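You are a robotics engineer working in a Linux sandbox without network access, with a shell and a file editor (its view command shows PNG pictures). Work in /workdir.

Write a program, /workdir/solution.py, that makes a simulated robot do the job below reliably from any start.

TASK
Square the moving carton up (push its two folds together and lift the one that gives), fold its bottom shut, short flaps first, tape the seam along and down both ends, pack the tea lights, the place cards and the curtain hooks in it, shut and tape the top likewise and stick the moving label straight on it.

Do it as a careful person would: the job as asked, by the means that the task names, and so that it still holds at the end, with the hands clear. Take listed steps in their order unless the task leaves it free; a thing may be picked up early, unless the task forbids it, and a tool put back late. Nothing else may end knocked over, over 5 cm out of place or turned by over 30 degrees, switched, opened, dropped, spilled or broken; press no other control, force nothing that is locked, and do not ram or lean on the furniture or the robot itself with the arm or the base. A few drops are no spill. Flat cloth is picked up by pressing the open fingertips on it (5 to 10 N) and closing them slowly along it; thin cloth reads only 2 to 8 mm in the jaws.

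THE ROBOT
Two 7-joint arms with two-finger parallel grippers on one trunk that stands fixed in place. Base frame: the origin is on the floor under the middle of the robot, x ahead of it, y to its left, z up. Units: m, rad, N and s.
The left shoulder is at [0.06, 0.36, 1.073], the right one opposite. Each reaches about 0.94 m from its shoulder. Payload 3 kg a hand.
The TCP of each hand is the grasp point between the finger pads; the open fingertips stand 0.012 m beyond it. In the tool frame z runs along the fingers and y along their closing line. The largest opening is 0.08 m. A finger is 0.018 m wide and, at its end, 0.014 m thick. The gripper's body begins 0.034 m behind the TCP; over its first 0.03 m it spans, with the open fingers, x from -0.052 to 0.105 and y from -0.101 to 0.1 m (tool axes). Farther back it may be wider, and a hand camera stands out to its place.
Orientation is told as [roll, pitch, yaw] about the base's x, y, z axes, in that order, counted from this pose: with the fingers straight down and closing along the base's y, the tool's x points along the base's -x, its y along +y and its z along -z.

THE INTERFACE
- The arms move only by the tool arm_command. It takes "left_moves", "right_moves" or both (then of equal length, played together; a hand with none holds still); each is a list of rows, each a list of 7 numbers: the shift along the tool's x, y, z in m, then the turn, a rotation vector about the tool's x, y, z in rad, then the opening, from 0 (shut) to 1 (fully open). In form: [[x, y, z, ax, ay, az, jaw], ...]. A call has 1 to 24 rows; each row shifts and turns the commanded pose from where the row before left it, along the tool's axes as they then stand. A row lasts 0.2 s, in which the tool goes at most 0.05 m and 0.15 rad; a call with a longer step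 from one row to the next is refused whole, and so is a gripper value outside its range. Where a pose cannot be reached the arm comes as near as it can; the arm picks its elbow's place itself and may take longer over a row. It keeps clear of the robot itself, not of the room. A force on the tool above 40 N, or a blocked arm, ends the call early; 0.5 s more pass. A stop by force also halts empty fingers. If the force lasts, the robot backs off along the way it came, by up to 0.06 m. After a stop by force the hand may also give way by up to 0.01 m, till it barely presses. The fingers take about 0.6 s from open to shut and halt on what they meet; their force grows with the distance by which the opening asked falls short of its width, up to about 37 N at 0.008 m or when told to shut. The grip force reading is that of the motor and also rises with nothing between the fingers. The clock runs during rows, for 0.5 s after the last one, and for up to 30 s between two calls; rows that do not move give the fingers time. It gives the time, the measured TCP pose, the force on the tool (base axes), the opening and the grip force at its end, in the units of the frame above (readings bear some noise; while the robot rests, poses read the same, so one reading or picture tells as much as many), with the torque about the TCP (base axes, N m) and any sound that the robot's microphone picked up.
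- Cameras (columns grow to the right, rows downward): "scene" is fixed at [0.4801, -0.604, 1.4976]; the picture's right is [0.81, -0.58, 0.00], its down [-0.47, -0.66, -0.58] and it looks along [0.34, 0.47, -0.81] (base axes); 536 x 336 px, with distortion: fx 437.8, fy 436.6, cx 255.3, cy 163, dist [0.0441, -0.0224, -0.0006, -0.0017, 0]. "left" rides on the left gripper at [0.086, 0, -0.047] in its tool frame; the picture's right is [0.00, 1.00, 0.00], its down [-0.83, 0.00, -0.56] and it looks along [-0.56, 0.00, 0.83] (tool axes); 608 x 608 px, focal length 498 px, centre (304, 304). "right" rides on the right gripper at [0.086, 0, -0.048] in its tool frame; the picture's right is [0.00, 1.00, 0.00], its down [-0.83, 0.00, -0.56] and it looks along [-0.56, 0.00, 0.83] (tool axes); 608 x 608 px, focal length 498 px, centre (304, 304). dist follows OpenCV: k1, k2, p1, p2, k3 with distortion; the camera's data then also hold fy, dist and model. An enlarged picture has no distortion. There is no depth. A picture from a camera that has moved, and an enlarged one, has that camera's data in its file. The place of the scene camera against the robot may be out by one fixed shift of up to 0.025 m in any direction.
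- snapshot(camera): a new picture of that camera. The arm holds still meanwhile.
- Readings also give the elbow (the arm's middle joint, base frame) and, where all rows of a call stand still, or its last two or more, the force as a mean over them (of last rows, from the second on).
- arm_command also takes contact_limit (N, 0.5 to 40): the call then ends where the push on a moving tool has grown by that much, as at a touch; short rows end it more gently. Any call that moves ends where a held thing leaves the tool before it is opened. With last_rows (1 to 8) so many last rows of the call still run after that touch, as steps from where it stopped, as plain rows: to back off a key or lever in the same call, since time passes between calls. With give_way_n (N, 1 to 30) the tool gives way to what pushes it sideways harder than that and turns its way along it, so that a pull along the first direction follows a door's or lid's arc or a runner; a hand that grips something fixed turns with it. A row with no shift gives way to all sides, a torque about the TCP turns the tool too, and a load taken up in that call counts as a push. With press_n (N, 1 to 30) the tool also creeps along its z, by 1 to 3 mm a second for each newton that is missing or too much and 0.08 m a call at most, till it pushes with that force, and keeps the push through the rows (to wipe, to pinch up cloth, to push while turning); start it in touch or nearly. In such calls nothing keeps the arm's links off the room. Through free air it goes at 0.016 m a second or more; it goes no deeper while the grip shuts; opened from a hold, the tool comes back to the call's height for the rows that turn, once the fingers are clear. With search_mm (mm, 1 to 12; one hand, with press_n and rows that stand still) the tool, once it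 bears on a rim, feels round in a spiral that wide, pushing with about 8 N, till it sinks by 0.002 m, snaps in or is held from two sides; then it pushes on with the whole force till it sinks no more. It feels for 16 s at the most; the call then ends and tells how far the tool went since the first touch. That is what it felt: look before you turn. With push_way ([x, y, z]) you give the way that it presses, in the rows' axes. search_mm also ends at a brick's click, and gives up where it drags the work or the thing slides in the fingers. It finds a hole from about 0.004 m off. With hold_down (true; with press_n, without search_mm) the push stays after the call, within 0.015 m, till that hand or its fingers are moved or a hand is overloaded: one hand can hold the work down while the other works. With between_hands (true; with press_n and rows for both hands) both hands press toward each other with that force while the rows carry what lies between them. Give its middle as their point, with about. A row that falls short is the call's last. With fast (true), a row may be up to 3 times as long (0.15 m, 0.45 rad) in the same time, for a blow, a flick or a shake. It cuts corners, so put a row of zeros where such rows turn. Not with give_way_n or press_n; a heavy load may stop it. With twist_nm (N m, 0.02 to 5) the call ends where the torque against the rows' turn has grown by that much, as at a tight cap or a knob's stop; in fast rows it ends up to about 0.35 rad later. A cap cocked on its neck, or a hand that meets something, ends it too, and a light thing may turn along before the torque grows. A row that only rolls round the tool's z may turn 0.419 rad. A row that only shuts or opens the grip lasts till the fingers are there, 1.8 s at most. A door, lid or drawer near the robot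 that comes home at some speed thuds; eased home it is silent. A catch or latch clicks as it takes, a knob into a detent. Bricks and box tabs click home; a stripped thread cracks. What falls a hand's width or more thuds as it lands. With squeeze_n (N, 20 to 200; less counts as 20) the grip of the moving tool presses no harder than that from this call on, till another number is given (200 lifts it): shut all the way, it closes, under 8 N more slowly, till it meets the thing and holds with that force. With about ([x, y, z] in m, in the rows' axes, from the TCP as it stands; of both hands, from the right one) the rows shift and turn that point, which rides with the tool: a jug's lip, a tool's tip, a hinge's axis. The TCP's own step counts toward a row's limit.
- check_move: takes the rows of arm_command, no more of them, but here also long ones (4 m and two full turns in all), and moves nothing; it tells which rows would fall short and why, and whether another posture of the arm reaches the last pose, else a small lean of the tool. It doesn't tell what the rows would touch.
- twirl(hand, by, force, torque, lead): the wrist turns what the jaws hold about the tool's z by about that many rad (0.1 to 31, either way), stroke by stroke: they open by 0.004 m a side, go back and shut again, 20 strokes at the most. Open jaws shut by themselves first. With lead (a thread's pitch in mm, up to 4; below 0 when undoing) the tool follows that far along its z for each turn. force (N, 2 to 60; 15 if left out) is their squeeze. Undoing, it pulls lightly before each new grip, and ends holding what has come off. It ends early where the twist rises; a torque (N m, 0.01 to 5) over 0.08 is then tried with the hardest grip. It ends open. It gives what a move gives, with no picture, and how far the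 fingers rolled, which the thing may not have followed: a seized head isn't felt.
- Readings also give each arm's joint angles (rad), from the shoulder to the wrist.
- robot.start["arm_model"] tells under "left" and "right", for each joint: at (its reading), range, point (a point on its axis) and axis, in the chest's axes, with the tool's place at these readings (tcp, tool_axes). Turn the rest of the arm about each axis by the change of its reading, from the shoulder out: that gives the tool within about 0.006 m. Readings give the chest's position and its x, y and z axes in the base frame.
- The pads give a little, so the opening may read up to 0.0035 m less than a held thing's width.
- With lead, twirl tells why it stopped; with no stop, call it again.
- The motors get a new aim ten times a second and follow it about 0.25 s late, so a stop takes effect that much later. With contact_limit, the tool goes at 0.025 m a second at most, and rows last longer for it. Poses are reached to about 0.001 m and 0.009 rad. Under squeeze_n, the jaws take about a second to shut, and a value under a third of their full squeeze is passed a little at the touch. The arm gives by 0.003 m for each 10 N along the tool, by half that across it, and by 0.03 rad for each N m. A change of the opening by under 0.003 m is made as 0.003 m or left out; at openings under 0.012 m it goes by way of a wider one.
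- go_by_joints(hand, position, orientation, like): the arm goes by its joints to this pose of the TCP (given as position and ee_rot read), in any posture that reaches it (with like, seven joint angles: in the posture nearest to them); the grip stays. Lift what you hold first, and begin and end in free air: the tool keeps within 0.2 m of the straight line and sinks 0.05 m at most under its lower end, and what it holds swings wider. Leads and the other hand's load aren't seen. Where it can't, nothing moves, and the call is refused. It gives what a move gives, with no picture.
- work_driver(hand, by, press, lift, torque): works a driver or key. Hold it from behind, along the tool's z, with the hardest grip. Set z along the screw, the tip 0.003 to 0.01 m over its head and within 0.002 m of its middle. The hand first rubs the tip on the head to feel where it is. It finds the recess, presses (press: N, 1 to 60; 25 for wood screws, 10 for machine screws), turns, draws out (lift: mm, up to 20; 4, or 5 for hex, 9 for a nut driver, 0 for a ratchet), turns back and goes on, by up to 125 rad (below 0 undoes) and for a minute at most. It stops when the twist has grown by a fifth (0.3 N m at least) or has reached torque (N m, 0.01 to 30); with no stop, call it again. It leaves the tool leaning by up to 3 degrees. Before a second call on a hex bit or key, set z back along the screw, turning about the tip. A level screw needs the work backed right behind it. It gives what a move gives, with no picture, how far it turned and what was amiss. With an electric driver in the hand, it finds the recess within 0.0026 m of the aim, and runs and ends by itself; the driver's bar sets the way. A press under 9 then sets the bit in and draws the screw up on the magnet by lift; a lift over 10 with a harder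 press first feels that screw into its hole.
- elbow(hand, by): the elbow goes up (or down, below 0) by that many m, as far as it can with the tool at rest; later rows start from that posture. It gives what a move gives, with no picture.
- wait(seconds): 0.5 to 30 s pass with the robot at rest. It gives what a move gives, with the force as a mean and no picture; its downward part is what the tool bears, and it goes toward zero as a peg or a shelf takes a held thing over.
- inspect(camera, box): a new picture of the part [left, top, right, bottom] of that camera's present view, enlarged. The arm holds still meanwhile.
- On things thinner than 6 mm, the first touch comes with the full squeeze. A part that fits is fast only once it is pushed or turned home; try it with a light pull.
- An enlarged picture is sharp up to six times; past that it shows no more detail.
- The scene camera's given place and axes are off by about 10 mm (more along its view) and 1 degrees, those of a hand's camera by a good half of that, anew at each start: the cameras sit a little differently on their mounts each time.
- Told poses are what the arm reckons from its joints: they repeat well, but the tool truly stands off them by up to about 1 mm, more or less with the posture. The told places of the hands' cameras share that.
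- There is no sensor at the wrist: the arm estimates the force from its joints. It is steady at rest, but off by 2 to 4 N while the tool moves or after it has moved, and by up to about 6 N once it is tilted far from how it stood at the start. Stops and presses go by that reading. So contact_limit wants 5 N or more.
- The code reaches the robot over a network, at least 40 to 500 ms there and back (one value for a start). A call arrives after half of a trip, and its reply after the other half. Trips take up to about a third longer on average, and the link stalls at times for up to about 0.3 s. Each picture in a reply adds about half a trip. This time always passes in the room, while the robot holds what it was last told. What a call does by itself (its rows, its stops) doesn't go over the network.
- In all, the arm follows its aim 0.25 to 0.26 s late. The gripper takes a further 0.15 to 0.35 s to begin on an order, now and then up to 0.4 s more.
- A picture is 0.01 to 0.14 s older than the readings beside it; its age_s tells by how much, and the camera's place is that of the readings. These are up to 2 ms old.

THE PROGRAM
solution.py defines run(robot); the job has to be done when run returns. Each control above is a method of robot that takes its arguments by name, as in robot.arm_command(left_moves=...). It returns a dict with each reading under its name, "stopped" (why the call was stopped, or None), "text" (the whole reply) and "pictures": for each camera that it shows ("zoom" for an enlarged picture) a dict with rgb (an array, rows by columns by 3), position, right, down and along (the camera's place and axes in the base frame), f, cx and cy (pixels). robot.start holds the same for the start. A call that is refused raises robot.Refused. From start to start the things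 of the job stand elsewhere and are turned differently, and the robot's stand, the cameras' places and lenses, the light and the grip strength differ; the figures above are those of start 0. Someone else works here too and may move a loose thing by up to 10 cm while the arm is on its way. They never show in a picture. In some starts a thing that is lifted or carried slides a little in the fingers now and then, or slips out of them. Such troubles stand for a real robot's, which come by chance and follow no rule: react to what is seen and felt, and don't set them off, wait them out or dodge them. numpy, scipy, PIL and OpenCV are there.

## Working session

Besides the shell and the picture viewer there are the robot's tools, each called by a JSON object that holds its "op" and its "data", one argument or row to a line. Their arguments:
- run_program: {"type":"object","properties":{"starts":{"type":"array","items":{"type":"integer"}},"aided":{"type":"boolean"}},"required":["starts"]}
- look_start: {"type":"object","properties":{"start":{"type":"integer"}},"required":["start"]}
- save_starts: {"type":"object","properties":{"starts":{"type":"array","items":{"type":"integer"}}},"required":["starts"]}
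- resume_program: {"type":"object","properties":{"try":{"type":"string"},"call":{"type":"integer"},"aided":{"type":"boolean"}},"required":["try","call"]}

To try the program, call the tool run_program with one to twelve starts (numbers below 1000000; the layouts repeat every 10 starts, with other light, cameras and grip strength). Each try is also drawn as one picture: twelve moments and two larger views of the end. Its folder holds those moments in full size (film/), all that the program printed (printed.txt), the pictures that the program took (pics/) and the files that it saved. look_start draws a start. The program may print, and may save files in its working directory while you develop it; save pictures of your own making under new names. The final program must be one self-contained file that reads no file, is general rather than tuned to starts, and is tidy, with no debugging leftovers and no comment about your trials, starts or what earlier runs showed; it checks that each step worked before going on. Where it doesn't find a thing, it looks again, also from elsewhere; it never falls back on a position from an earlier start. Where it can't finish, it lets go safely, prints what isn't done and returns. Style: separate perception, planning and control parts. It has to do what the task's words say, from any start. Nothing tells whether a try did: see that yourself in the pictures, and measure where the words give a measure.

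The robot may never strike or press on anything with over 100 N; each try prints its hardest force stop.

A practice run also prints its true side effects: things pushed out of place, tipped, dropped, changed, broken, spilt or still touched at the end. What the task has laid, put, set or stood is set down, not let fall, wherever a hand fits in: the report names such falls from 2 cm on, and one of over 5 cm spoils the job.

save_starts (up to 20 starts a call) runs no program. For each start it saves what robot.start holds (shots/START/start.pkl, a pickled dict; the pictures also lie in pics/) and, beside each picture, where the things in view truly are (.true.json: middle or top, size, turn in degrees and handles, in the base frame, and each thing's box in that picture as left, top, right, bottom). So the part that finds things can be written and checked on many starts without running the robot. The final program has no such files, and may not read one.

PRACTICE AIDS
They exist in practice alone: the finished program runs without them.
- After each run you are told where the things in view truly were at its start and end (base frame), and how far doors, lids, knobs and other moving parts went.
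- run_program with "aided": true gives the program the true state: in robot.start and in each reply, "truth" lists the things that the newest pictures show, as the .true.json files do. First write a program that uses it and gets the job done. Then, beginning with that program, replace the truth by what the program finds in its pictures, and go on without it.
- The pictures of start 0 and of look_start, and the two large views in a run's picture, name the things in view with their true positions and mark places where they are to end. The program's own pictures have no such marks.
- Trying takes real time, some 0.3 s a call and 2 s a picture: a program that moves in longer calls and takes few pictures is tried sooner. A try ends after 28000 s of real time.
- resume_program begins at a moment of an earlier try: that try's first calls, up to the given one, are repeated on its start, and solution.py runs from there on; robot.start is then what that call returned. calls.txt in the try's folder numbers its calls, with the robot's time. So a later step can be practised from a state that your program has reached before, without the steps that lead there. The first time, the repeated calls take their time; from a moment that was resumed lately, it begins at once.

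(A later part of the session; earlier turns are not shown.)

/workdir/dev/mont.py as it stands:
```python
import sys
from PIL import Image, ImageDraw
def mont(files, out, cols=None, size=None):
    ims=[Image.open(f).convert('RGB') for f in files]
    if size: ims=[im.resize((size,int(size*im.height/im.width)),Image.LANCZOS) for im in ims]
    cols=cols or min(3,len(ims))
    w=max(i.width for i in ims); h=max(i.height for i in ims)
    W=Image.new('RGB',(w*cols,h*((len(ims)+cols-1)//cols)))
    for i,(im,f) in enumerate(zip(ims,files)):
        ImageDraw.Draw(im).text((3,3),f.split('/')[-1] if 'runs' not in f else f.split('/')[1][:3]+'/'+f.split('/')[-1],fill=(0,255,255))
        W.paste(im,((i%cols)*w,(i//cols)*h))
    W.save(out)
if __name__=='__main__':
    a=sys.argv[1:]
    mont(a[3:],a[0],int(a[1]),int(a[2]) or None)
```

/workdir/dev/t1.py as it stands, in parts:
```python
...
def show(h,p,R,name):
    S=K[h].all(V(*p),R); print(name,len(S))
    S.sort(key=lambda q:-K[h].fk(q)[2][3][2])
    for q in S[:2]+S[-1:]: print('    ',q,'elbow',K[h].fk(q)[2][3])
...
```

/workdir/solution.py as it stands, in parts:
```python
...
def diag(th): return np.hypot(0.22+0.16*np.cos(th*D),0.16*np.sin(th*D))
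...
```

View /workdir/v/a.png

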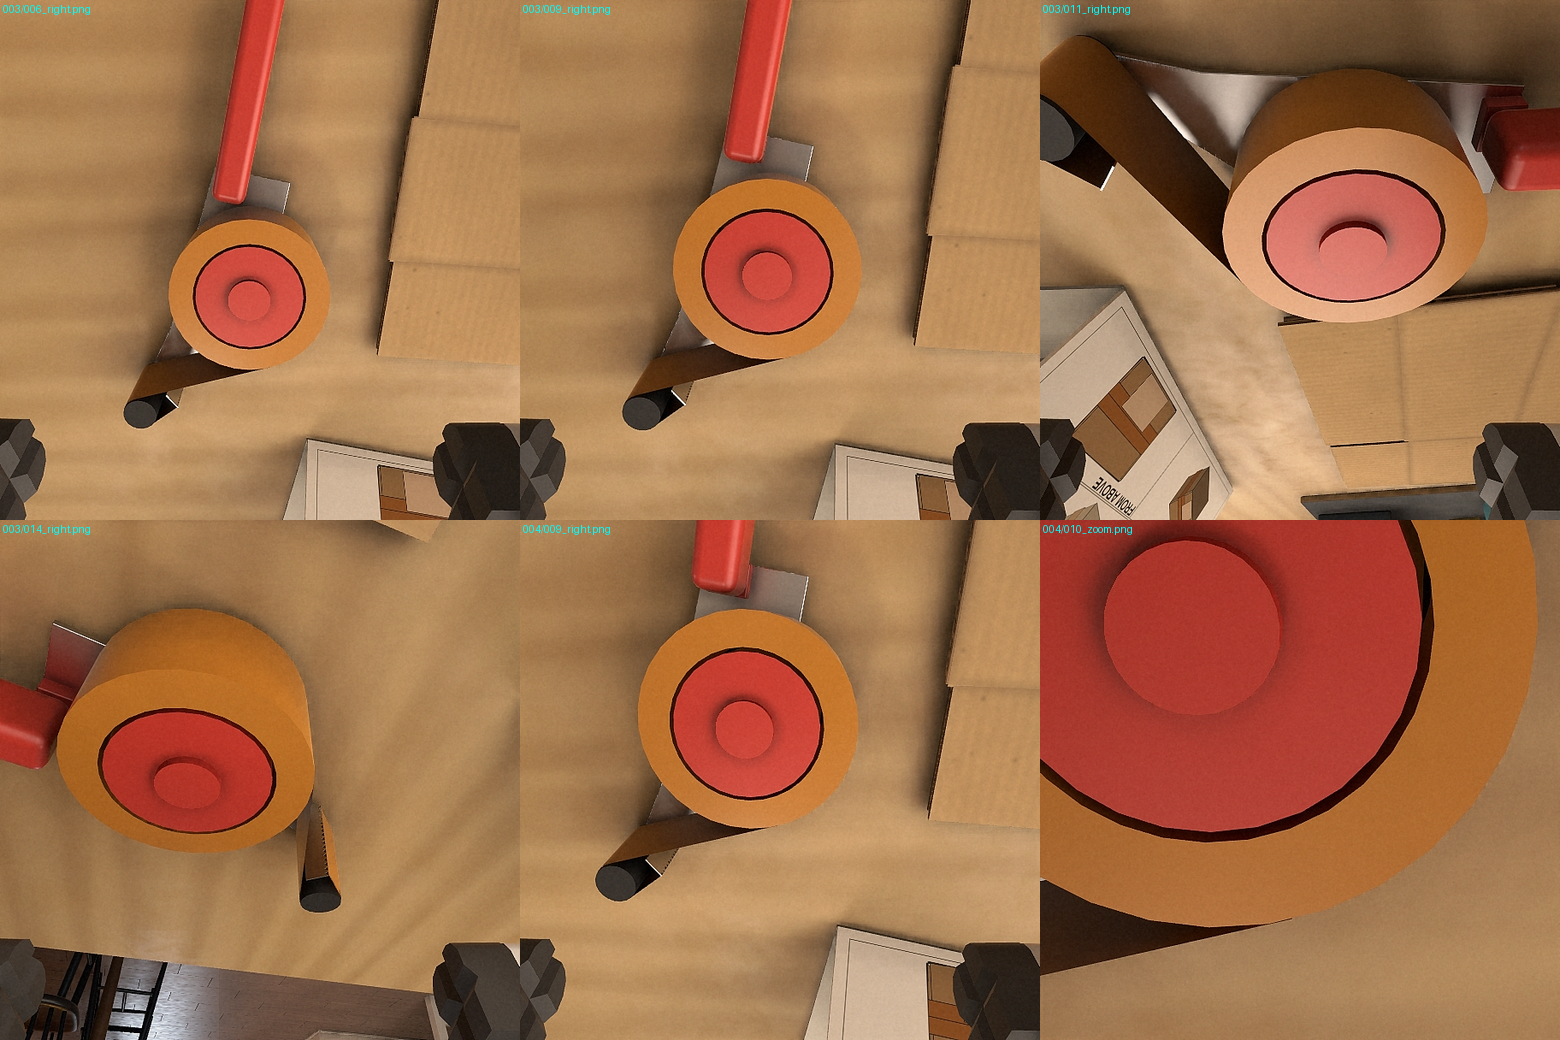

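```bash
cd /workdir; cat > dev/lib2.py <<'EOF'
import numpy as np, cv2, math
from scipy.spatial.transform import Rotation as Rot
np.set_printoptions(precision=3,suppress=True,linewidth=170)
D=np.pi/180
X,Y,Z=np.eye(3)
R0=np.diag([-1.0,1.0,-1.0])
def V(*a): return np.array(a,float)
def unit(a): a=np.array(a,float); return a/np.linalg.norm(a)
def T(p=(0,0,0),R=None):
    M=np.eye(4); M[:3,3]=p
    if R is not None: M[:3,:3]=R
    return M
def tr(x=0,y=0,z=0): return T((x,y,z))
def turn(ax,deg): return T(R=Rot.from_rotvec(unit(ax)*deg*D).as_matrix())
def rx(a): return turn(X,a)
def ry(a): return turn(Y,a)
def rz(a): return turn(Z,a)
inv=np.linalg.inv
def ap(M,p): return np.asarray(p,float)@M[:3,:3].T+M[:3,3]
def tool(p,z,y=None,x=None):
    z=unit(z)
    if y is not None:
        y=unit(np.array(y,float)-z*(np.array(y,float)@z)); x=np.cross(y,z)
    else:
        x=unit(np.array(x,float)-z*(np.array(x,float)@z)); y=np.cross(z,x)
    return T(p,np.array([x,y,z]).T)
CAM=T((0.086,0,-0.047),np.array([[0,1,0],[-0.8265,0,-0.563],[-0.563,0,0.8265]]).T)
def lookat(cam,tgt,up=(0,0,1)):
    d=unit(np.array(tgt)-np.array(cam)); dn=unit(np.array(up,float)-d*(np.array(up,float)@d))
    M=T(cam,np.array([np.cross(dn,d),dn,d]).T)@inv(CAM); U,_,W=np.linalg.svd(M[:3,:3]); M[:3,:3]=U@W
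    return M
def ang(A,B): return Rot.from_matrix(A[:3,:3].T@B[:3,:3]).magnitude()/D
HANDS=('left','right')
class Arms:
    def __init__(s,robot):
        s.r=robot; s.last=robot.start
        s.jaw={h:(min(1,robot.start[h+'_finger_gap']/0.08) if robot.start[h+'_grasp_force']<8 else 0) for h in HANDS}
        s.truth={}; s.note(robot.start); s.cmd={h:s.pose(h) for h in HANDS}
    def note(s,r):
        for t in r.get('truth') or []: s.truth[t['name'].replace('moving carton ','')]=t
    def pose(s,h): return T(s.last[h+'_position'],Rot.from_euler('xyz',s.last[h+'_ee_rot']).as_matrix()@R0)
    def rows(s,paths,v,w,keep,jaws):
        cur={h:(s.cmd[h] if keep else s.pose(h)) for h in paths}; rows={h:[] for h in paths}
        for k in range(max(len(p) for p in paths.values())):
            tg={}; n=1
            for h,path in paths.items():
                M=path[min(k,len(path)-1)]
                rv=Rot.from_matrix(cur[h][:3,:3].T@M[:3,:3]).as_rotvec()
                tg[h]=(M,rv); n=max(n,int(np.ceil(max(np.linalg.norm(M[:3,3]-cur[h][:3,3])/v,np.linalg.norm(rv)/w))))
            for h,(M,rv) in tg.items():
                Rc=cur[h][:3,:3]
                for i in range(n):
                    rows[h].append([float(x) for x in [*(Rc.T@(M[:3,3]-cur[h][:3,3])/n),*(rv/n),jaws[h]]])
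                    Rc=Rc@Rot.from_rotvec(rv/n).as_matrix()
                cur[h]=M
        return rows,cur
    def move(s,left=None,right=None,v=0.045,w=0.14,hold=0,quiet=False,keep=False,lj=None,rj=None,check=False,**kw):
        if lj is not None:
            s.jaw['left']=lj
            if left is None: left=s.cmd['left'] if keep else s.pose('left')
        if rj is not None:
            s.jaw['right']=rj
            if right is None: right=s.cmd['right'] if keep else s.pose('right')
        paths={h:(p if isinstance(p,list) else [p]) for h,p in (('left',left),('right',right)) if p is not None}
        rows,cur=s.rows(paths,v,w,keep,s.jaw)
        for h in rows: rows[h]+=[[0,0,0,0,0,0,float(s.jaw[h])]]*hold
        N=len(next(iter(rows.values())))
        for i in range(0,N,24):
            part={h+'_moves':rows[h][i:i+24] for h in rows}
            if check: print('   CHECK',s.r.check_move(**part)['text'][:500])
            s.last=s.r.arm_command(**part,**kw)
            if s.last['stopped']: break
        for h in rows: s.cmd[h]=s.pose(h) if s.last['stopped'] else cur[h]
        s.report(cur,quiet)
        return s.last
    def report(s,cur,quiet=False):
        extra=[l for l in s.last['text'].split('\n') if not l.startswith(('left','right','chest','time'))]
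        if extra: print('   NOTE',[e[:130] for e in extra])
        for h in cur:
            M=s.pose(h); e=(M[:3,3]-cur[h][:3,3])*1000
            if not quiet or np.linalg.norm(e)>4 or ang(M,cur[h])>2:
                print('%.0f'%s.last['time'],h[0],M[:3,3],'e',np.round(e).astype(int),'%.1f°'%ang(M,cur[h]),'F',s.last[h+'_force'],'T',s.last[h+'_torque'],'g',s.last[h+'_finger_gap'],*(['q',np.round(s.last[h+'_joint angles'],1)] if ang(M,cur[h])>2 else []))
    def joints(s,h,M,like=None):
        kw={} if like is None else {'like':[float(x) for x in like]}
        s.last=s.r.go_by_joints(hand=h,position=[float(x) for x in M[:3,3]],orientation=[float(x) for x in Rot.from_matrix(M[:3,:3]@R0).as_euler('xyz')],**kw)
        s.cmd[h]=M; s.report({h:M},True)
    def snap(s,*cams,show=('moving carton',)):
        seen={}
        for c in cams or ('scene',):
            r=s.r.snapshot(camera=c); s.note(r)
            seen.update({t['name'].replace('moving carton ',''):t for t in r.get('truth') or []})
        print('   SEE',' '.join('%s=%.0f'%(''.join(w[0] for w in k.split()),t['now']) for k,t in sorted(seen.items()) if 'now' in t),[(t['centre'],t['yaw'],t['tilt']) for k,t in seen.items() if k in show])
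        return r
EOF
cat > dev/e2.py <<'EOF'
def gunpose(roller,psi,s):
    """gun frame (u,v,w) at the roller; psi: handle elevation from travel direction s"""
    s=unit(s); w=np.cross(Z,s); hd=s*np.cos((psi-9.5)*D)+Z*np.sin((psi-9.5)*D)
    v=-hd; return T(roller,np.array([np.cross(v,w),v,w]).T)
def run(robot):
    A=Arms(robot)
    G=tr(.654,-.504,.769)@rz(-11-90)@tr(0.04,0.238,0)
    grip=tool((-0.04,-0.19,0),-Z,x=-Y)
    A.move(right=[tr(0,0,0.1)@G@grip,G@grip],rj=0.6,quiet=True)
    A.move(rj=0,hold=3)
    A.snap('right',show=('red tape gun',))
    A.move(right=tr(0,0,0.15)@G@grip,v=0.02,hold=3)
    A.snap('right',show=('red tape gun',))
    A.move(right=[tr(0,0,0.25)@G@grip,gunpose((0.80,-0.28,0.85),60,-X)@grip],left=lookat((0.74,0.0,0.92),(0.76,-0.28,0.80)),hold=3,w=0.1)
    A.snap('left','right',show=('red tape gun',))
    print([t for k,t in A.truth.items() if 'tape' in k])
EOF
cat dev/lib2.py dev/e2.py > solution.py
```

```text
(no output)
```

{"op": "run_program", "data": {
  "starts": [0],
  "aided": true
}}

```text
start 0: the program ran to its end; ended at 16 s after 9 calls; force stops 0; side effects: none; picture: runs/014_start0/film.png
truly, at the start (base frame, m): moving carton middle [0.738, -0.127, 0.742], turned -94.0 degrees; tea lights middle [0.657, 0.07, 0.77], turned -7.0 degrees; moving carton inside top [0.693, -0.124, 0.823], turned -94.0 degrees; place cards middle [0.636, 0.19, 0.764], turned -93.0 degrees; curtain hooks middle [0.721, 0.186, 0.766], turned -84.0 degrees; moving label middle [0.851, 0.138, 0.824], turned -89.0 degrees; moving carton back bottom flap middle [0.637, -0.281, 0.751], turned to 0.0 degrees (shut 90.0, open 0.0); moving carton front bottom flap middle [0.647, -0.121, 0.742], turned to 0.0 degrees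 (shut 90.0, open 0.0); moving carton left bottom flap middle [0.652, -0.091, 0.748], turned to 0.0 degrees (shut 90.0, open 0.0); moving carton right bottom flap middle [0.639, -0.311, 0.745], turned to -0.0 degrees (shut 90.0, open 0.0); moving carton back wall middle [0.728, -0.286, 0.751], turned to 178.0 degrees (shut 90.0, open 0.0); moving carton left wall middle [0.74, -0.097, 0.748], turned to 2.0 degrees (shut 90.0, open 0.0); moving carton right wall middle [0.726, -0.317, 0.745], turned to 2.0 degrees (shut 90.0, open 0.0); black felt board middle [0.771, 0.147, 0.744], turned -89.0 degrees; label feeder middle [0.877, 0.138, 0.786], turned -89.0 degrees; moving carton back top flap middle [0.819, -0.292, 0.751], turned to 0.0 degrees (shut 90.0, open 0.0)
truly, at the end (base frame, m): tea lights middle [0.657, 0.07, 0.77], turned -7.0 degrees; moving carton inside top [0.693, -0.124, 0.823], turned -94.0 degrees; place cards middle [0.636, 0.19, 0.764], turned -93.0 degrees; curtain hooks middle [0.721, 0.186, 0.766], turned -84.0 degrees; moving label middle [0.851, 0.138, 0.824], turned -89.0 degrees; moving carton left wall middle [0.74, -0.097, 0.748], turned to 2.0 degrees (shut 90.0, open 0.0); moving carton left top flap middle [0.827, -0.102, 0.748], turned to 0.0 degrees (shut 90.0, open 0.0); moving carton left bottom flap middle [0.652, -0.091, 0.748], turned to 0.0 degrees (shut 90.0, open 0.0); moving carton front top flap middle [0.829, -0.132, 0.742], turned to 0.0 degrees (shut 90.0, open 0.0); moving carton front bottom flap middle [0.647, -0.121, 0.742], turned to 0.0 degrees (shut 90.0, open 0.0); moving carton back wall middle [0.728, -0.286, 0.751], turned to 178.0 degrees (shut 90.0, open 0.0); moving carton back top flap middle [0.819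, -0.292, 0.751], turned to 0.0 degrees (shut 90.0, open 0.0); moving carton back bottom flap middle [0.637, -0.281, 0.751], turned to 0.0 degrees (shut 90.0, open 0.0); moving carton right bottom flap middle [0.639, -0.311, 0.745], turned to -0.0 degrees (shut 90.0, open 0.0); label feeder middle [0.877, 0.138, 0.786], turned -89.0 degrees; black felt board middle [0.771, 0.147, 0.744], turned -89.0 degrees
truly, parts that move: moving carton back bottom flap turns from 90 (shut) to 0 (open) degrees: 0 at the start, 0 to 0 on the way, 0 at the end; moving carton front bottom flap turns from 90 (shut) to 0 (open) degrees: 0 at the start, 0 to 0 on the way, 0 at the end; moving carton left bottom flap turns from 90 (shut) to 0 (open) degrees: 0 at the start, 0 to 0 on the way, 0 at the end; moving carton right bottom flap turns from 90 (shut) to 0 (open) degrees: -0 at the start, -0 to -0 on the way, -0 at the end; moving carton back wall turns from 90 (shut) to 0 (open) degrees: 178 at the start, 178 to 178 on the way, 178 at the end; moving carton left wall turns from 90 (shut) to 0 (open) degrees: 2 at the start, 2 to 2 on the way, 2 at the end; moving carton right wall turns from 90 (shut) to 0 (open) degrees: 2 at the start, 2 to 2 on the way, 2 at the end; moving carton back top flap turns from 90 (shut) to 0 (open) degrees: 0 at the start, 0 to 0 on the way, 0 at the end
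5 r [ 0.701 -0.513  0.769] e [0 0 0] 0.0° F [-0.2, 0.0, 0.7] T [-0.1, 0.18, 0.09] g 0.0218
   SEE bbf=0 btf=0 bw=178 fbf=0 ftf=0 rbf=-0 rtf=-0 rw=2 [([0.749, -0.505, 0.769], -11.0, 0)]
   NOTE ['stopped in row 4 (right hand): the held thing left the tool; the commanded pose is now the measured one']
7 r [ 0.701 -0.513  0.838] e [  0   0 -81] 0.3° F [-0.4, -0.6, 0.1] T [0.02, -0.01, 0.01] g 0.0
   SEE bbf=0 btf=0 bw=178 fbf=0 ftf=0 rbf=-0 rtf=-0 rw=2 [([0.748, -0.505, 0.769], -11.0, 0)]
15 l [ 0.747 -0.097  0.926] e [0 1 0] 0.3° F [1.6, -0.7, -0.4] T [0.21, 0.3, -0.23] g 0.08
15 r [ 0.71  -0.28   1.021] e [ 0  0 -1] 0.4° F [1.2, 0.4, 0.6] T [0.14, 0.0, 0.13] g 0.0
   SEE bbf=0 btf=0 bw=178 fbf=0 ftf=0 lbf=0 ltf=0 lw=2 rbf=-0 rtf=-0 rw=2 []
[{'name': 'red tape gun', 'centre': [0.748, -0.505, 0.769], 'size': [0.307, 0.125, 0.058], 'yaw': -11.0, 'tilt': 0, 'foot_top_z': [0.74, 0.798], 'handles': [[0.653, -0.504, 0.769]]}]
```

```bash
cd /workdir; ls runs/014_start0/pics runs/014_start0/film; python3 dev/mont.py v/a.png 3 480 runs/014_start0/pics/00[35]_right.png runs/014_start0/film/0[4-6]*.png
```

```text
runs/014_start0/film:
00_0s.png
01_0s.png
02_5s.png
03_5s.png
04_5s.png
05_5s.png
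06_12s.png
07_12s.png
08_12s.png
09_12s.png
10_16s.png
11_16s.png

runs/014_start0/pics:
000_left.json
000_left.png
000_right.json
000_right.png
000_scene.json
000_scene.png
004_right.json
004_right.png
006_right.json
006_right.png
010_left.json
010_left.png
011_right.json
011_right.pngTraceback (most recent call last):
  File "/workdir/dev/mont.py", line 15, in <module>
    mont(a[3:],a[0],int(a[1]),int(a[2]) or None)
    ~~~~^^^^^^^^^^^^^^^^^^^^^^^^^^^^^^^^^^^^^^^^
  File "/workdir/dev/mont.py", line 4, in mont
    ims=[Image.open(f).convert('RGB') for f in files]
         ~~~~~~~~~~^^^
    fp = builtins.open(filename, "rb")
FileNotFoundError: [Errno 2] No such file or directory: 'runs/014_start0/pics/00[35]_right.png'
```

View /workdir/v/a.png

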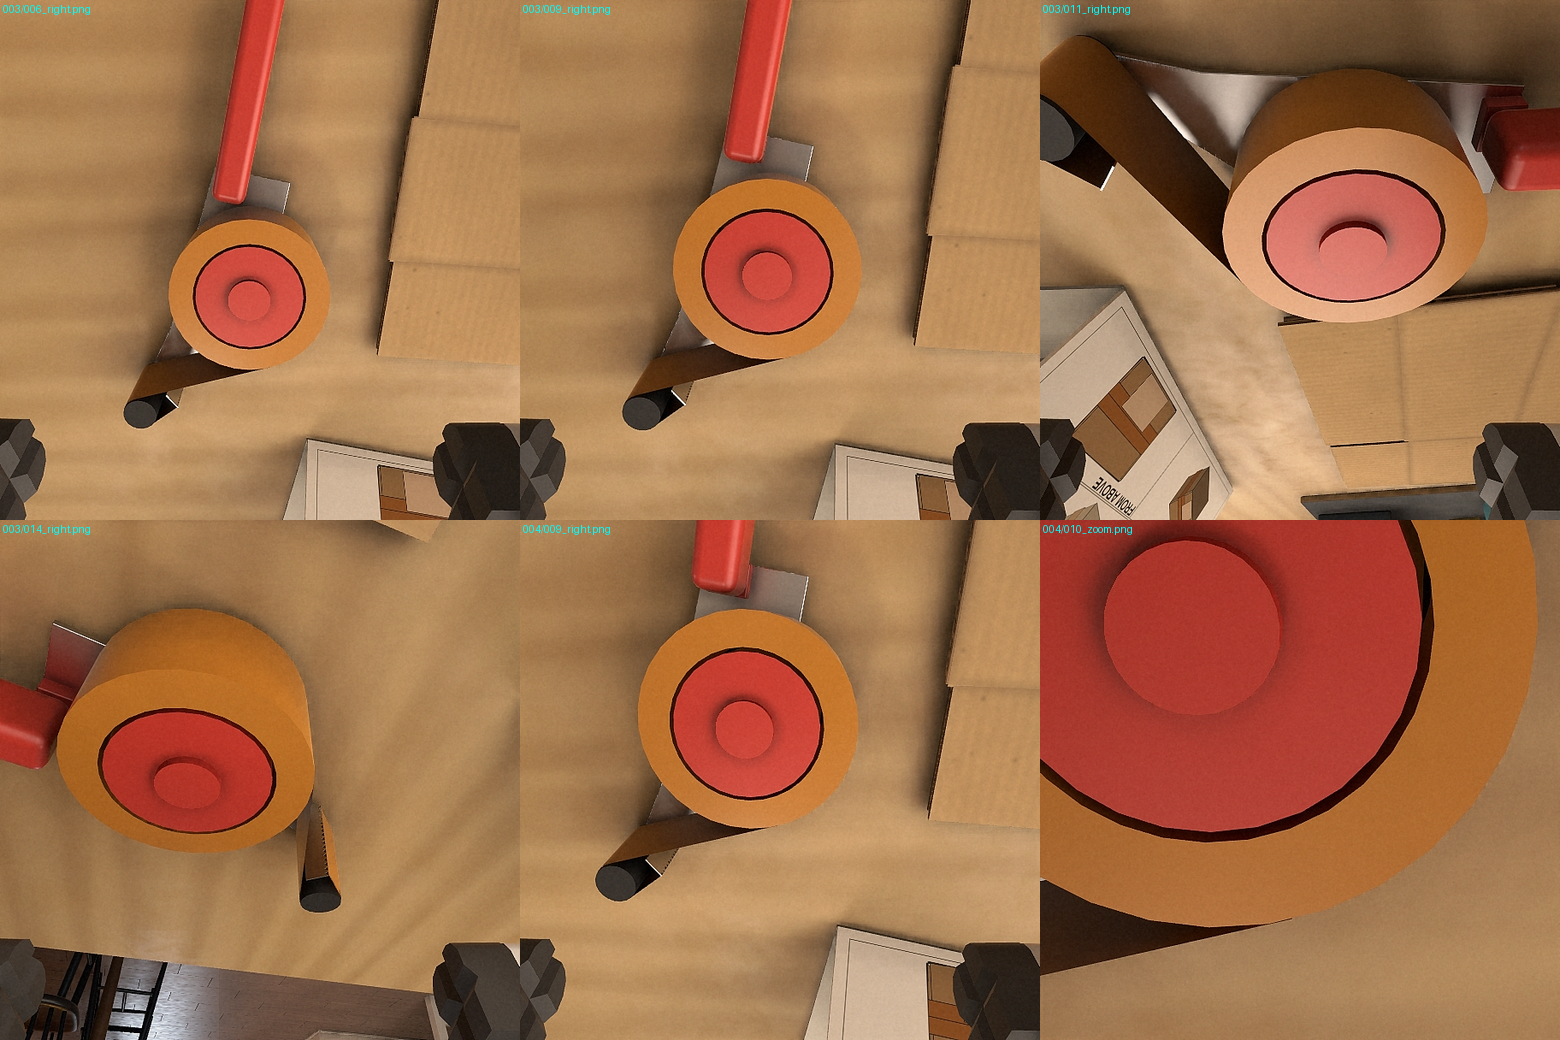

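```bash
cd /workdir; cat > dev/show.py <<'EOF'
import sys,glob,os
from PIL import Image, ImageDraw
# usage: show.py size cols run item... ; item = picture number (hand pictures are turned upright), fN = film frame, 'all'
size,cols=int(sys.argv[1]),int(sys.argv[2]); run=sorted(glob.glob('/workdir/runs/%s*'%(sys.argv[3] if sys.argv[3]!='last' else '')))[-1]
fs=[]
for it in sys.argv[4:]:
    crop=None
    if ':' in it: it,c=it.split(':'); crop=[int(x) for x in c.split(',')]
    if it=='all': g=[f for f in sorted(glob.glob(run+'/pics/*.png')) if not os.path.basename(f).startswith('000')]
    elif it in('left','right','scene','zoom'): g=[f for f in sorted(glob.glob(run+'/pics/*_%s.png'%it)) if not os.path.basename(f).startswith('000')]
    elif it[0]=='f': g=glob.glob(run+'/film/%02d_*.png'%int(it[1:]))
    elif it[0]=='-': g=[sorted(glob.glob(run+'/pics/*.png'))[int(it)]]
    else: g=sorted(glob.glob(run+'/pics/%03d_*.png'%int(it)))
    fs+=[(f,crop) for f in g]
ims=[]
for f,crop in fs:
    im=Image.open(f).convert('RGB')
    if im.width==im.height: im=im.rotate(180)
    if crop: im=im.crop(crop)
    im=im.resize((size,int(size*im.height/im.width)),Image.LANCZOS); ImageDraw.Draw(im).text((3,3),os.path.basename(f)[:-4],fill=(0,255,255)); ims.append(im)
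rows=[ims[i:i+cols] for i in range(0,len(ims),cols)]
W=Image.new('RGB',(size*min(cols,len(ims)),sum(max(i.height for i in r) for r in rows))); y=0
for r in rows:
    for k,im in enumerate(r): W.paste(im,(k*size,y))
    y+=max(i.height for i in r)
W.save('/workdir/v/a.png'); print(run,W.size)
EOF
rm v/a.png; python3 dev/show.py 400 2 last 4 6
```

```text
/workdir/runs/014_start0 (800, 400)
```

View /workdir/v/a.png

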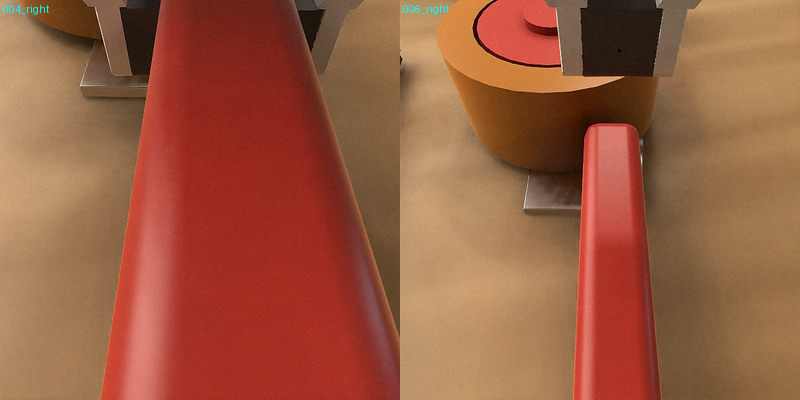

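```bash
cd /workdir; cat runs/014_start0/calls.txt; cat > dev/e3.py <<'EOF'
def run(robot):
    A=Arms(robot)
    print(A.last['right_grasp_force'])
    A.move(left=lookat((0.72,-0.15,0.84),(0.76,-0.5,0.78)),quiet=True)
    for k in range(7):
        A.move(right=tr(0,0,0.004 if k<3 else 0.008)@A.cmd['right'],v=0.002,hold=3,keep=True)
        if k%2==0: A.snap('left',show=('red tape gun',))
    print(A.last['right_grasp_force'])
EOF
cat dev/lib2.py dev/e3.py > solution.py
```

```text
1 3.4 s arm_command
2 5.3 s arm_command
3 5.4 s snapshot
4 6.7 s arm_command
5 6.8 s snapshot
6 12.4 s arm_command
7 15.4 s arm_command
8 15.5 s snapshot
9 15.7 s snapshot
```

{"op": "resume_program", "data": {
  "try": "runs/014_start0",
  "call": 2,
  "aided": true
}}

```text
start 0: the program ran to its end; ended at 24 s after 12 calls; force stops 0; side effects: tape gun is still touched; picture: runs/015_start0/film.png
truly, at the start (base frame, m): moving carton middle [0.738, -0.127, 0.742], turned -94.0 degrees; tea lights middle [0.657, 0.07, 0.77], turned -7.0 degrees; moving carton inside top [0.693, -0.124, 0.823], turned -94.0 degrees; place cards middle [0.636, 0.19, 0.764], turned -93.0 degrees; curtain hooks middle [0.721, 0.186, 0.766], turned -84.0 degrees; moving label middle [0.851, 0.138, 0.824], turned -89.0 degrees; moving carton back bottom flap middle [0.637, -0.281, 0.751], turned to 0.0 degrees (shut 90.0, open 0.0); moving carton front bottom flap middle [0.647, -0.121, 0.742], turned to 0.0 degrees (shut 90.0, open 0.0); moving carton left bottom flap middle [0.652, -0.091, 0.748], turned to 0.0 degrees (shut 90.0, open 0.0); moving carton right bottom flap middle [0.639, -0.311, 0.745], turned to -0.0 degrees (shut 90.0, open 0.0); moving carton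 back wall middle [0.728, -0.286, 0.751], turned to 178.0 degrees (shut 90.0, open 0.0); moving carton left wall middle [0.74, -0.097, 0.748], turned to 2.0 degrees (shut 90.0, open 0.0); moving carton right wall middle [0.726, -0.317, 0.745], turned to 2.0 degrees (shut 90.0, open 0.0); black felt board middle [0.771, 0.147, 0.744], turned -89.0 degrees; label feeder middle [0.877, 0.138, 0.786], turned -89.0 degrees; moving carton back top flap middle [0.819, -0.292, 0.751], turned to 0.0 degrees (shut 90.0, open 0.0)
truly, at the end (base frame, m): tea lights middle [0.657, 0.07, 0.77], turned -7.0 degrees; moving label middle [0.851, 0.138, 0.824], turned -89.0 degrees; red tape gun middle [0.749, -0.504, 0.805], turned -11.0 degrees; moving carton back wall middle [0.728, -0.286, 0.751], turned to 178.0 degrees (shut 90.0, open 0.0); moving carton back bottom flap middle [0.637, -0.281, 0.751], turned to 0.0 degrees (shut 90.0, open 0.0); moving carton back top flap middle [0.819, -0.292, 0.751], turned to 0.0 degrees (shut 90.0, open 0.0); moving carton left wall middle [0.74, -0.097, 0.748], turned to 2.0 degrees (shut 90.0, open 0.0); moving carton front bottom flap middle [0.647, -0.121, 0.742], turned to 0.0 degrees (shut 90.0, open 0.0); moving carton front top flap middle [0.829, -0.132, 0.742], turned to 0.0 degrees (shut 90.0, open 0.0); moving carton left bottom flap middle [0.652, -0.091, 0.748], turned to 0.0 degrees (shut 90.0, open 0.0); moving carton left top flap middle [0.827, -0.102, 0.748], turned to 0.0 degrees (shut 90.0, open 0.0); carton leaflet middle [1.077, -0.267, 0.873], turned -102.0 degrees; black felt board middle [0.771, 0.147, 0.744], turned -89.0 degrees; label feeder middle [0.877, 0.138, 0.786], turned -89.0 degrees
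truly, parts that move: moving carton back bottom flap turns from 90 (shut) to 0 (open) degrees: 0 at the start, 0 to 0 on the way, 0 at the end; moving carton front bottom flap turns from 90 (shut) to 0 (open) degrees: 0 at the start, 0 to 0 on the way, 0 at the end; moving carton left bottom flap turns from 90 (shut) to 0 (open) degrees: 0 at the start, 0 to 0 on the way, 0 at the end; moving carton right bottom flap turns from 90 (shut) to 0 (open) degrees: -0 at the start, -0 to -0 on the way, -0 at the end; moving carton back wall turns from 90 (shut) to 0 (open) degrees: 178 at the start, 178 to 178 on the way, 178 at the end; moving carton left wall turns from 90 (shut) to 0 (open) degrees: 2 at the start, 2 to 2 on the way, 2 at the end; moving carton right wall turns from 90 (shut) to 0 (open) degrees: 2 at the start, 2 to 2 on the way, 2 at the end; moving carton back top flap turns from 90 (shut) to 0 (open) degrees: 0 at the start, 0 to 0 on the way, 0 at the end
37.2
9 l [ 0.729 -0.236  0.872] e [-2  7  2] 1.0° F [2.5, -0.6, 0.3] T [0.15, 0.37, -0.29] g 0.08
11 r [ 0.701 -0.513  0.772] e [ 1  0 -1] 0.5° F [-0.3, 0.6, -5.0] T [-0.2, 0.44, -0.05] g 0.0218
   SEE bbf=0 btf=0 bw=178 fbf=0 ftf=0 lw=2 rbf=-0 rtf=-0 rw=2 [([0.749, -0.505, 0.772], -11.0, 0)]
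13 r [ 0.701 -0.513  0.777] e [0 0 0] 0.1° F [1.4, 0.5, -0.4] T [-0.01, 0.39, -0.01] g 0.0218
14 r [ 0.701 -0.513  0.78 ] e [ 0  0 -1] 0.3° F [0.8, -0.4, -4.8] T [-0.08, 0.48, 0.02] g 0.0218
   SEE bbf=0 btf=0 bw=178 fbf=0 ftf=0 lw=2 rbf=-0 rtf=-0 rw=2 [([0.749, -0.505, 0.771], -11.0, 0)]
17 r [ 0.701 -0.513  0.789] e [0 0 0] 0.2° F [0.7, 0.3, -5.8] T [-0.18, 0.48, 0.07] g 0.0218
19 r [ 0.701 -0.513  0.797] e [0 0 0] 0.2° F [-0.5, -0.3, -6.1] T [-0.22, 0.33, -0.03] g 0.0218
   SEE bbf=0 btf=0 bw=178 fbf=0 ftf=0 lw=2 rbf=-0 rtf=-0 rw=2 [([0.749, -0.504, 0.788], -11.0, 0)]
21 r [ 0.701 -0.514  0.805] e [0 0 0] 0.2° F [-0.4, 0.9, -4.6] T [-0.27, 0.46, -0.07] g 0.0218
24 r [ 0.701 -0.513  0.813] e [0 0 0] 0.2° F [-0.4, 0.4, -4.0] T [-0.23, 0.49, 0.02] g 0.0218
   SEE bbf=0 btf=0 bw=178 fbf=0 ftf=0 lw=2 rbf=-0 rtf=-0 rw=2 [([0.749, -0.504, 0.805], -11.0, 0)]
37.0
```

```bash
cd /workdir; tail -2 runs/015_start0/calls.txt; cat > dev/e3.py <<'EOF'
def gunpose(roller,psi,s):
    s=unit(s); w=np.cross(Z,s); hd=s*np.cos((psi-9.5)*D)+Z*np.sin((psi-9.5)*D)
    v=-hd; return T(roller,np.array([np.cross(v,w),v,w]).T)
def run(robot):
    A=Arms(robot)
    grip=tool((-0.04,-0.19,0.008),-Z,x=-Y); S=('red tape gun',)
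    A.move(left=tool((0.72,0.0,1.0),-Z,y=Y),right=tr(0,0,0.15)@A.pose('right'),v=0.03,quiet=True)
    A.move(right=[gunpose((0.80,-0.28,0.82),50,-X)@grip],left=lookat((0.77,-0.02,0.86),(0.77,-0.28,0.78)),hold=3,w=0.1)
    A.snap('left',show=S)
    A.move(right=gunpose((0.80,-0.28,0.775),50,-X)@grip,hold=3)
    for z in (0.768,0.764,0.760):
        A.move(right=gunpose((0.80,-0.28,z),50,-X)@grip,hold=3,v=0.002,keep=True)
    A.snap('left',show=S)
    for x in (0.78,0.74,0.70):
        A.move(right=gunpose((x,-0.28,0.760),50,-X)@grip,hold=3,v=0.005,keep=True)
    A.snap('left',show=S)
    print([t for k,t in A.truth.items() if 'tape' in k])
EOF
cat dev/lib2.py dev/e3.py > solution.py
```

```text
13 23.7 s arm_command
14 23.8 s snapshot
```

{"op": "resume_program", "data": {
  "try": "runs/015_start0",
  "call": 14,
  "aided": true
}}

```text
start 0: the program ran to its end; ended at 48 s after 12 calls; force stops 0; side effects: tape gun is still touched; picture: runs/016_start0/film.png
truly, at the start (base frame, m): moving carton middle [0.738, -0.127, 0.742], turned -94.0 degrees; tea lights middle [0.657, 0.07, 0.77], turned -7.0 degrees; moving carton inside top [0.693, -0.124, 0.823], turned -94.0 degrees; place cards middle [0.636, 0.19, 0.764], turned -93.0 degrees; curtain hooks middle [0.721, 0.186, 0.766], turned -84.0 degrees; moving label middle [0.851, 0.138, 0.824], turned -89.0 degrees; moving carton back bottom flap middle [0.637, -0.281, 0.751], turned to 0.0 degrees (shut 90.0, open 0.0); moving carton front bottom flap middle [0.647, -0.121, 0.742], turned to 0.0 degrees (shut 90.0, open 0.0); moving carton left bottom flap middle [0.652, -0.091, 0.748], turned to 0.0 degrees (shut 90.0, open 0.0); moving carton right bottom flap middle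 [0.639, -0.311, 0.745], turned to -0.0 degrees (shut 90.0, open 0.0); moving carton back wall middle [0.728, -0.286, 0.751], turned to 178.0 degrees (shut 90.0, open 0.0); moving carton left wall middle [0.74, -0.097, 0.748], turned to 2.0 degrees (shut 90.0, open 0.0); moving carton right wall middle [0.726, -0.317, 0.745], turned to 2.0 degrees (shut 90.0, open 0.0); black felt board middle [0.771, 0.147, 0.744], turned -89.0 degrees; label feeder middle [0.877, 0.138, 0.786], turned -89.0 degrees; moving carton back top flap middle [0.819, -0.292, 0.751], turned to 0.0 degrees (shut 90.0, open 0.0)
truly, at the end (base frame, m): tea lights middle [0.657, 0.07, 0.77], turned -7.0 degrees; moving carton inside top [0.693, -0.124, 0.823], turned -94.0 degrees; place cards middle [0.636, 0.19, 0.764], turned -93.0 degrees; curtain hooks middle [0.721, 0.186, 0.766], turned -84.0 degrees; moving label middle [0.851, 0.138, 0.824], turned -89.0 degrees; red tape gun middle [0.628, -0.28, 0.897], turned 0.0 degrees; moving carton left wall middle [0.74, -0.097, 0.748], turned to 2.0 degrees (shut 90.0, open 0.0); moving carton left top flap middle [0.827, -0.102, 0.748], turned to 0.0 degrees (shut 90.0, open 0.0); moving carton front top flap middle [0.829, -0.132, 0.742], turned to 0.0 degrees (shut 90.0, open 0.0); moving carton back bottom flap middle [0.637, -0.281, 0.751], turned to 0.0 degrees (shut 90.0, open 0.0); moving carton left bottom flap middle [0.652, -0.091, 0.748], turned to 0.0 degrees (shut 90.0, open 0.0); moving carton front bottom flap middle [0.647, -0.121, 0.742], turned to 0.0 degrees (shut 90.0, open 0.0); moving carton back wall middle [0.728, -0.286, 0.751], turned to 178.0 degrees (shut 90.0, open 0.0); moving carton back top flap middle [0.819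, -0.292, 0.751], turned to 0.0 degrees (shut 90.0, open 0.0); moving carton right top flap middle [0.813, -0.322, 0.745], turned to -0.0 degrees (shut 90.0, open 0.0); label feeder middle [0.877, 0.138, 0.786], turned -89.0 degrees
truly, parts that move: moving carton back bottom flap turns from 90 (shut) to 0 (open) degrees: 0 at the start, 0 to 0 on the way, 0 at the end; moving carton front bottom flap turns from 90 (shut) to 0 (open) degrees: 0 at the start, 0 to 0 on the way, 0 at the end; moving carton left bottom flap turns from 90 (shut) to 0 (open) degrees: 0 at the start, 0 to 0 on the way, 0 at the end; moving carton right bottom flap turns from 90 (shut) to 0 (open) degrees: -0 at the start, -0 to -0 on the way, -0 at the end; moving carton back wall turns from 90 (shut) to 0 (open) degrees: 178 at the start, 178 to 178 on the way, 178 at the end; moving carton left wall turns from 90 (shut) to 0 (open) degrees: 2 at the start, 2 to 2 on the way, 2 at the end; moving carton right wall turns from 90 (shut) to 0 (open) degrees: 2 at the start, 2 to 2 on the way, 2 at the end; moving carton back top flap turns from 90 (shut) to 0 (open) degrees: 0 at the start, 0 to 0 on the way, 0 at the end
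32 l [ 0.769 -0.116  0.876] e [-1  0 -1] 0.4° F [3.3, -1.1, 0.2] T [0.2, 0.42, -0.23] g 0.08
32 r [ 0.682 -0.288  0.974] e [0 0 0] 0.2° F [1.8, -1.5, -4.9] T [0.25, 0.19, 0.08] g 0.0218
   SEE bbf=0 btf=0 bw=178 fbf=0 ftf=0 lbf=0 ltf=0 lw=2 rbf=-0 [([0.728, -0.28, 0.958], 0.0, 90)]
34 r [ 0.682 -0.288  0.928] e [0 0 0] 0.2° F [0.9, 0.1, -3.3] T [0.01, 0.27, 0.01] g 0.0218
36 r [ 0.682 -0.288  0.922] e [0 0 0] 0.2° F [1.2, -0.3, -2.3] T [-0.16, 0.2, -0.02] g 0.0218
37 r [ 0.682 -0.288  0.918] e [0 0 0] 0.2° F [1.3, -0.2, -3.1] T [-0.06, 0.19, -0.02] g 0.0218
39 r [ 0.682 -0.288  0.914] e [1 0 0] 0.2° F [1.7, -1.3, -3.5] T [0.0, 0.14, 0.04] g 0.0218
   SEE bbf=0 bw=178 fbf=0 ftf=0 lbf=0 ltf=0 lw=2 rbf=-0 rw=2 [([0.728, -0.28, 0.898], 0.0, 90)]
41 r [ 0.662 -0.288  0.914] e [1 0 0] 0.2° F [2.2, 0.4, -4.6] T [0.07, 0.26, 0.19] g 0.0218
44 r [ 0.622 -0.288  0.914] e [0 0 0] 0.2° F [3.0, -0.3, -4.4] T [-0.05, 0.32, 0.44] g 0.0218
47 r [ 0.582 -0.288  0.914] e [1 0 0] 0.2° F [2.5, -0.3, -4.6] T [0.17, 0.27, 0.38] g 0.0218
   SEE bbf=0 btf=0 bw=178 fbf=0 ftf=0 lbf=0 ltf=0 lw=2 rbf=-0 [([0.628, -0.28, 0.897], 0.0, 90)]
[{'name': 'red tape gun', 'centre': [0.628, -0.28, 0.897], 'size': [0.307, 0.125, 0.058], 'yaw': 0.0, 'tilt': 90, 'foot_top_z': [0.75, 1.044], 'handles': [[0.546, -0.28, 0.945]]}]
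```

```bash
cd /workdir; python3 dev/show.py 500 3 last all
```

```text
/workdir/runs/016_start0 (1500, 1000)
```

View /workdir/v/a.png

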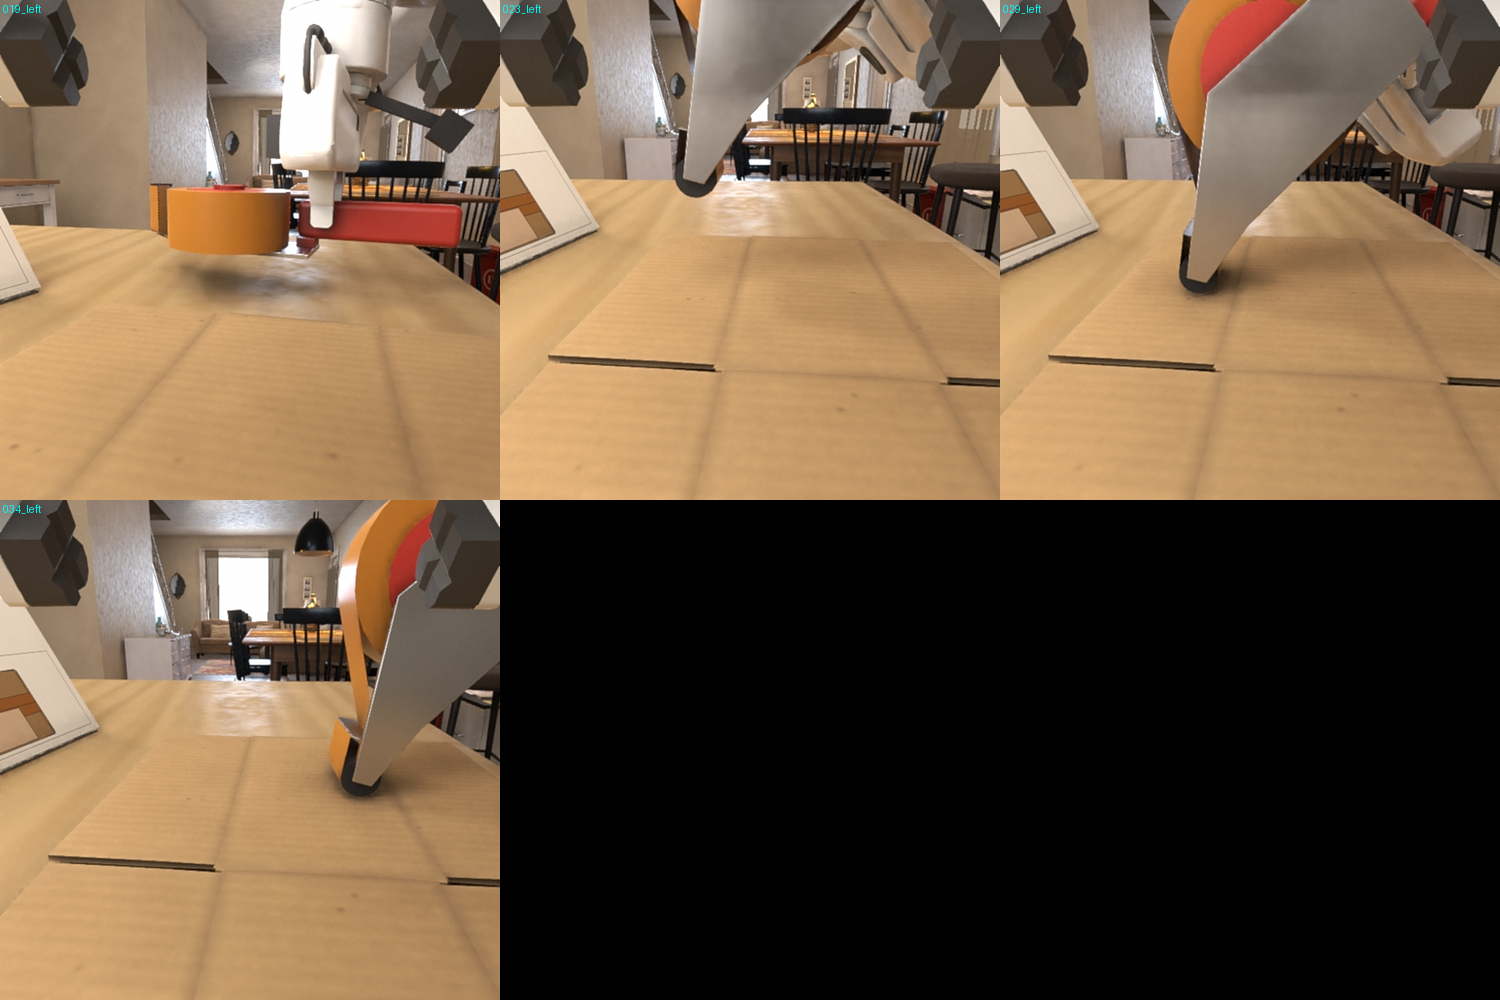

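```bash
cd /workdir; tail -9 runs/016_start0/calls.txt | tr '\n' ';'; cat > dev/e3.py <<'EOF'
def gunpose(roller,psi,s):
    s=unit(s); w=np.cross(Z,s); hd=s*np.cos((psi-9.5)*D)+Z*np.sin((psi-9.5)*D)
    v=-hd; return T(roller,np.array([np.cross(v,w),v,w]).T)
def run(robot):
    A=Arms(robot)
    grip=tool((-0.04,-0.19,0.008),-Z,x=-Y); S=('red tape gun',)
    A.move(left=lookat((0.80,-0.10,0.88),(0.77,-0.28,0.77)),quiet=True)
    for z in (0.756,0.752,0.748):
        A.move(right=gunpose((0.80,-0.28,z),50,-X)@grip,hold=3,v=0.002,keep=True)
    A.snap('left',show=S)
    for x in (0.78,0.74,0.70):
        A.move(right=gunpose((x,-0.28,0.748),50,-X)@grip,hold=3,v=0.005,keep=True)
    A.snap('left',show=S)
    A.move(right=gunpose((0.70,-0.28,0.79),50,-X)@grip,hold=3,v=0.005,keep=True)
    A.snap('left',show=S)
    print([t for k,t in A.truth.items() if 'tape' in k])
EOF
cat dev/lib2.py dev/e3.py > solution.py
```

```text
18 33.5 s arm_command;19 35.5 s arm_command;20 37.3 s arm_command;21 39.1 s arm_command;22 39.2 s snapshot;23 41.4 s arm_command;24 44.4 s arm_command;25 47.4 s arm_command;26 47.5 s snapshot;
```

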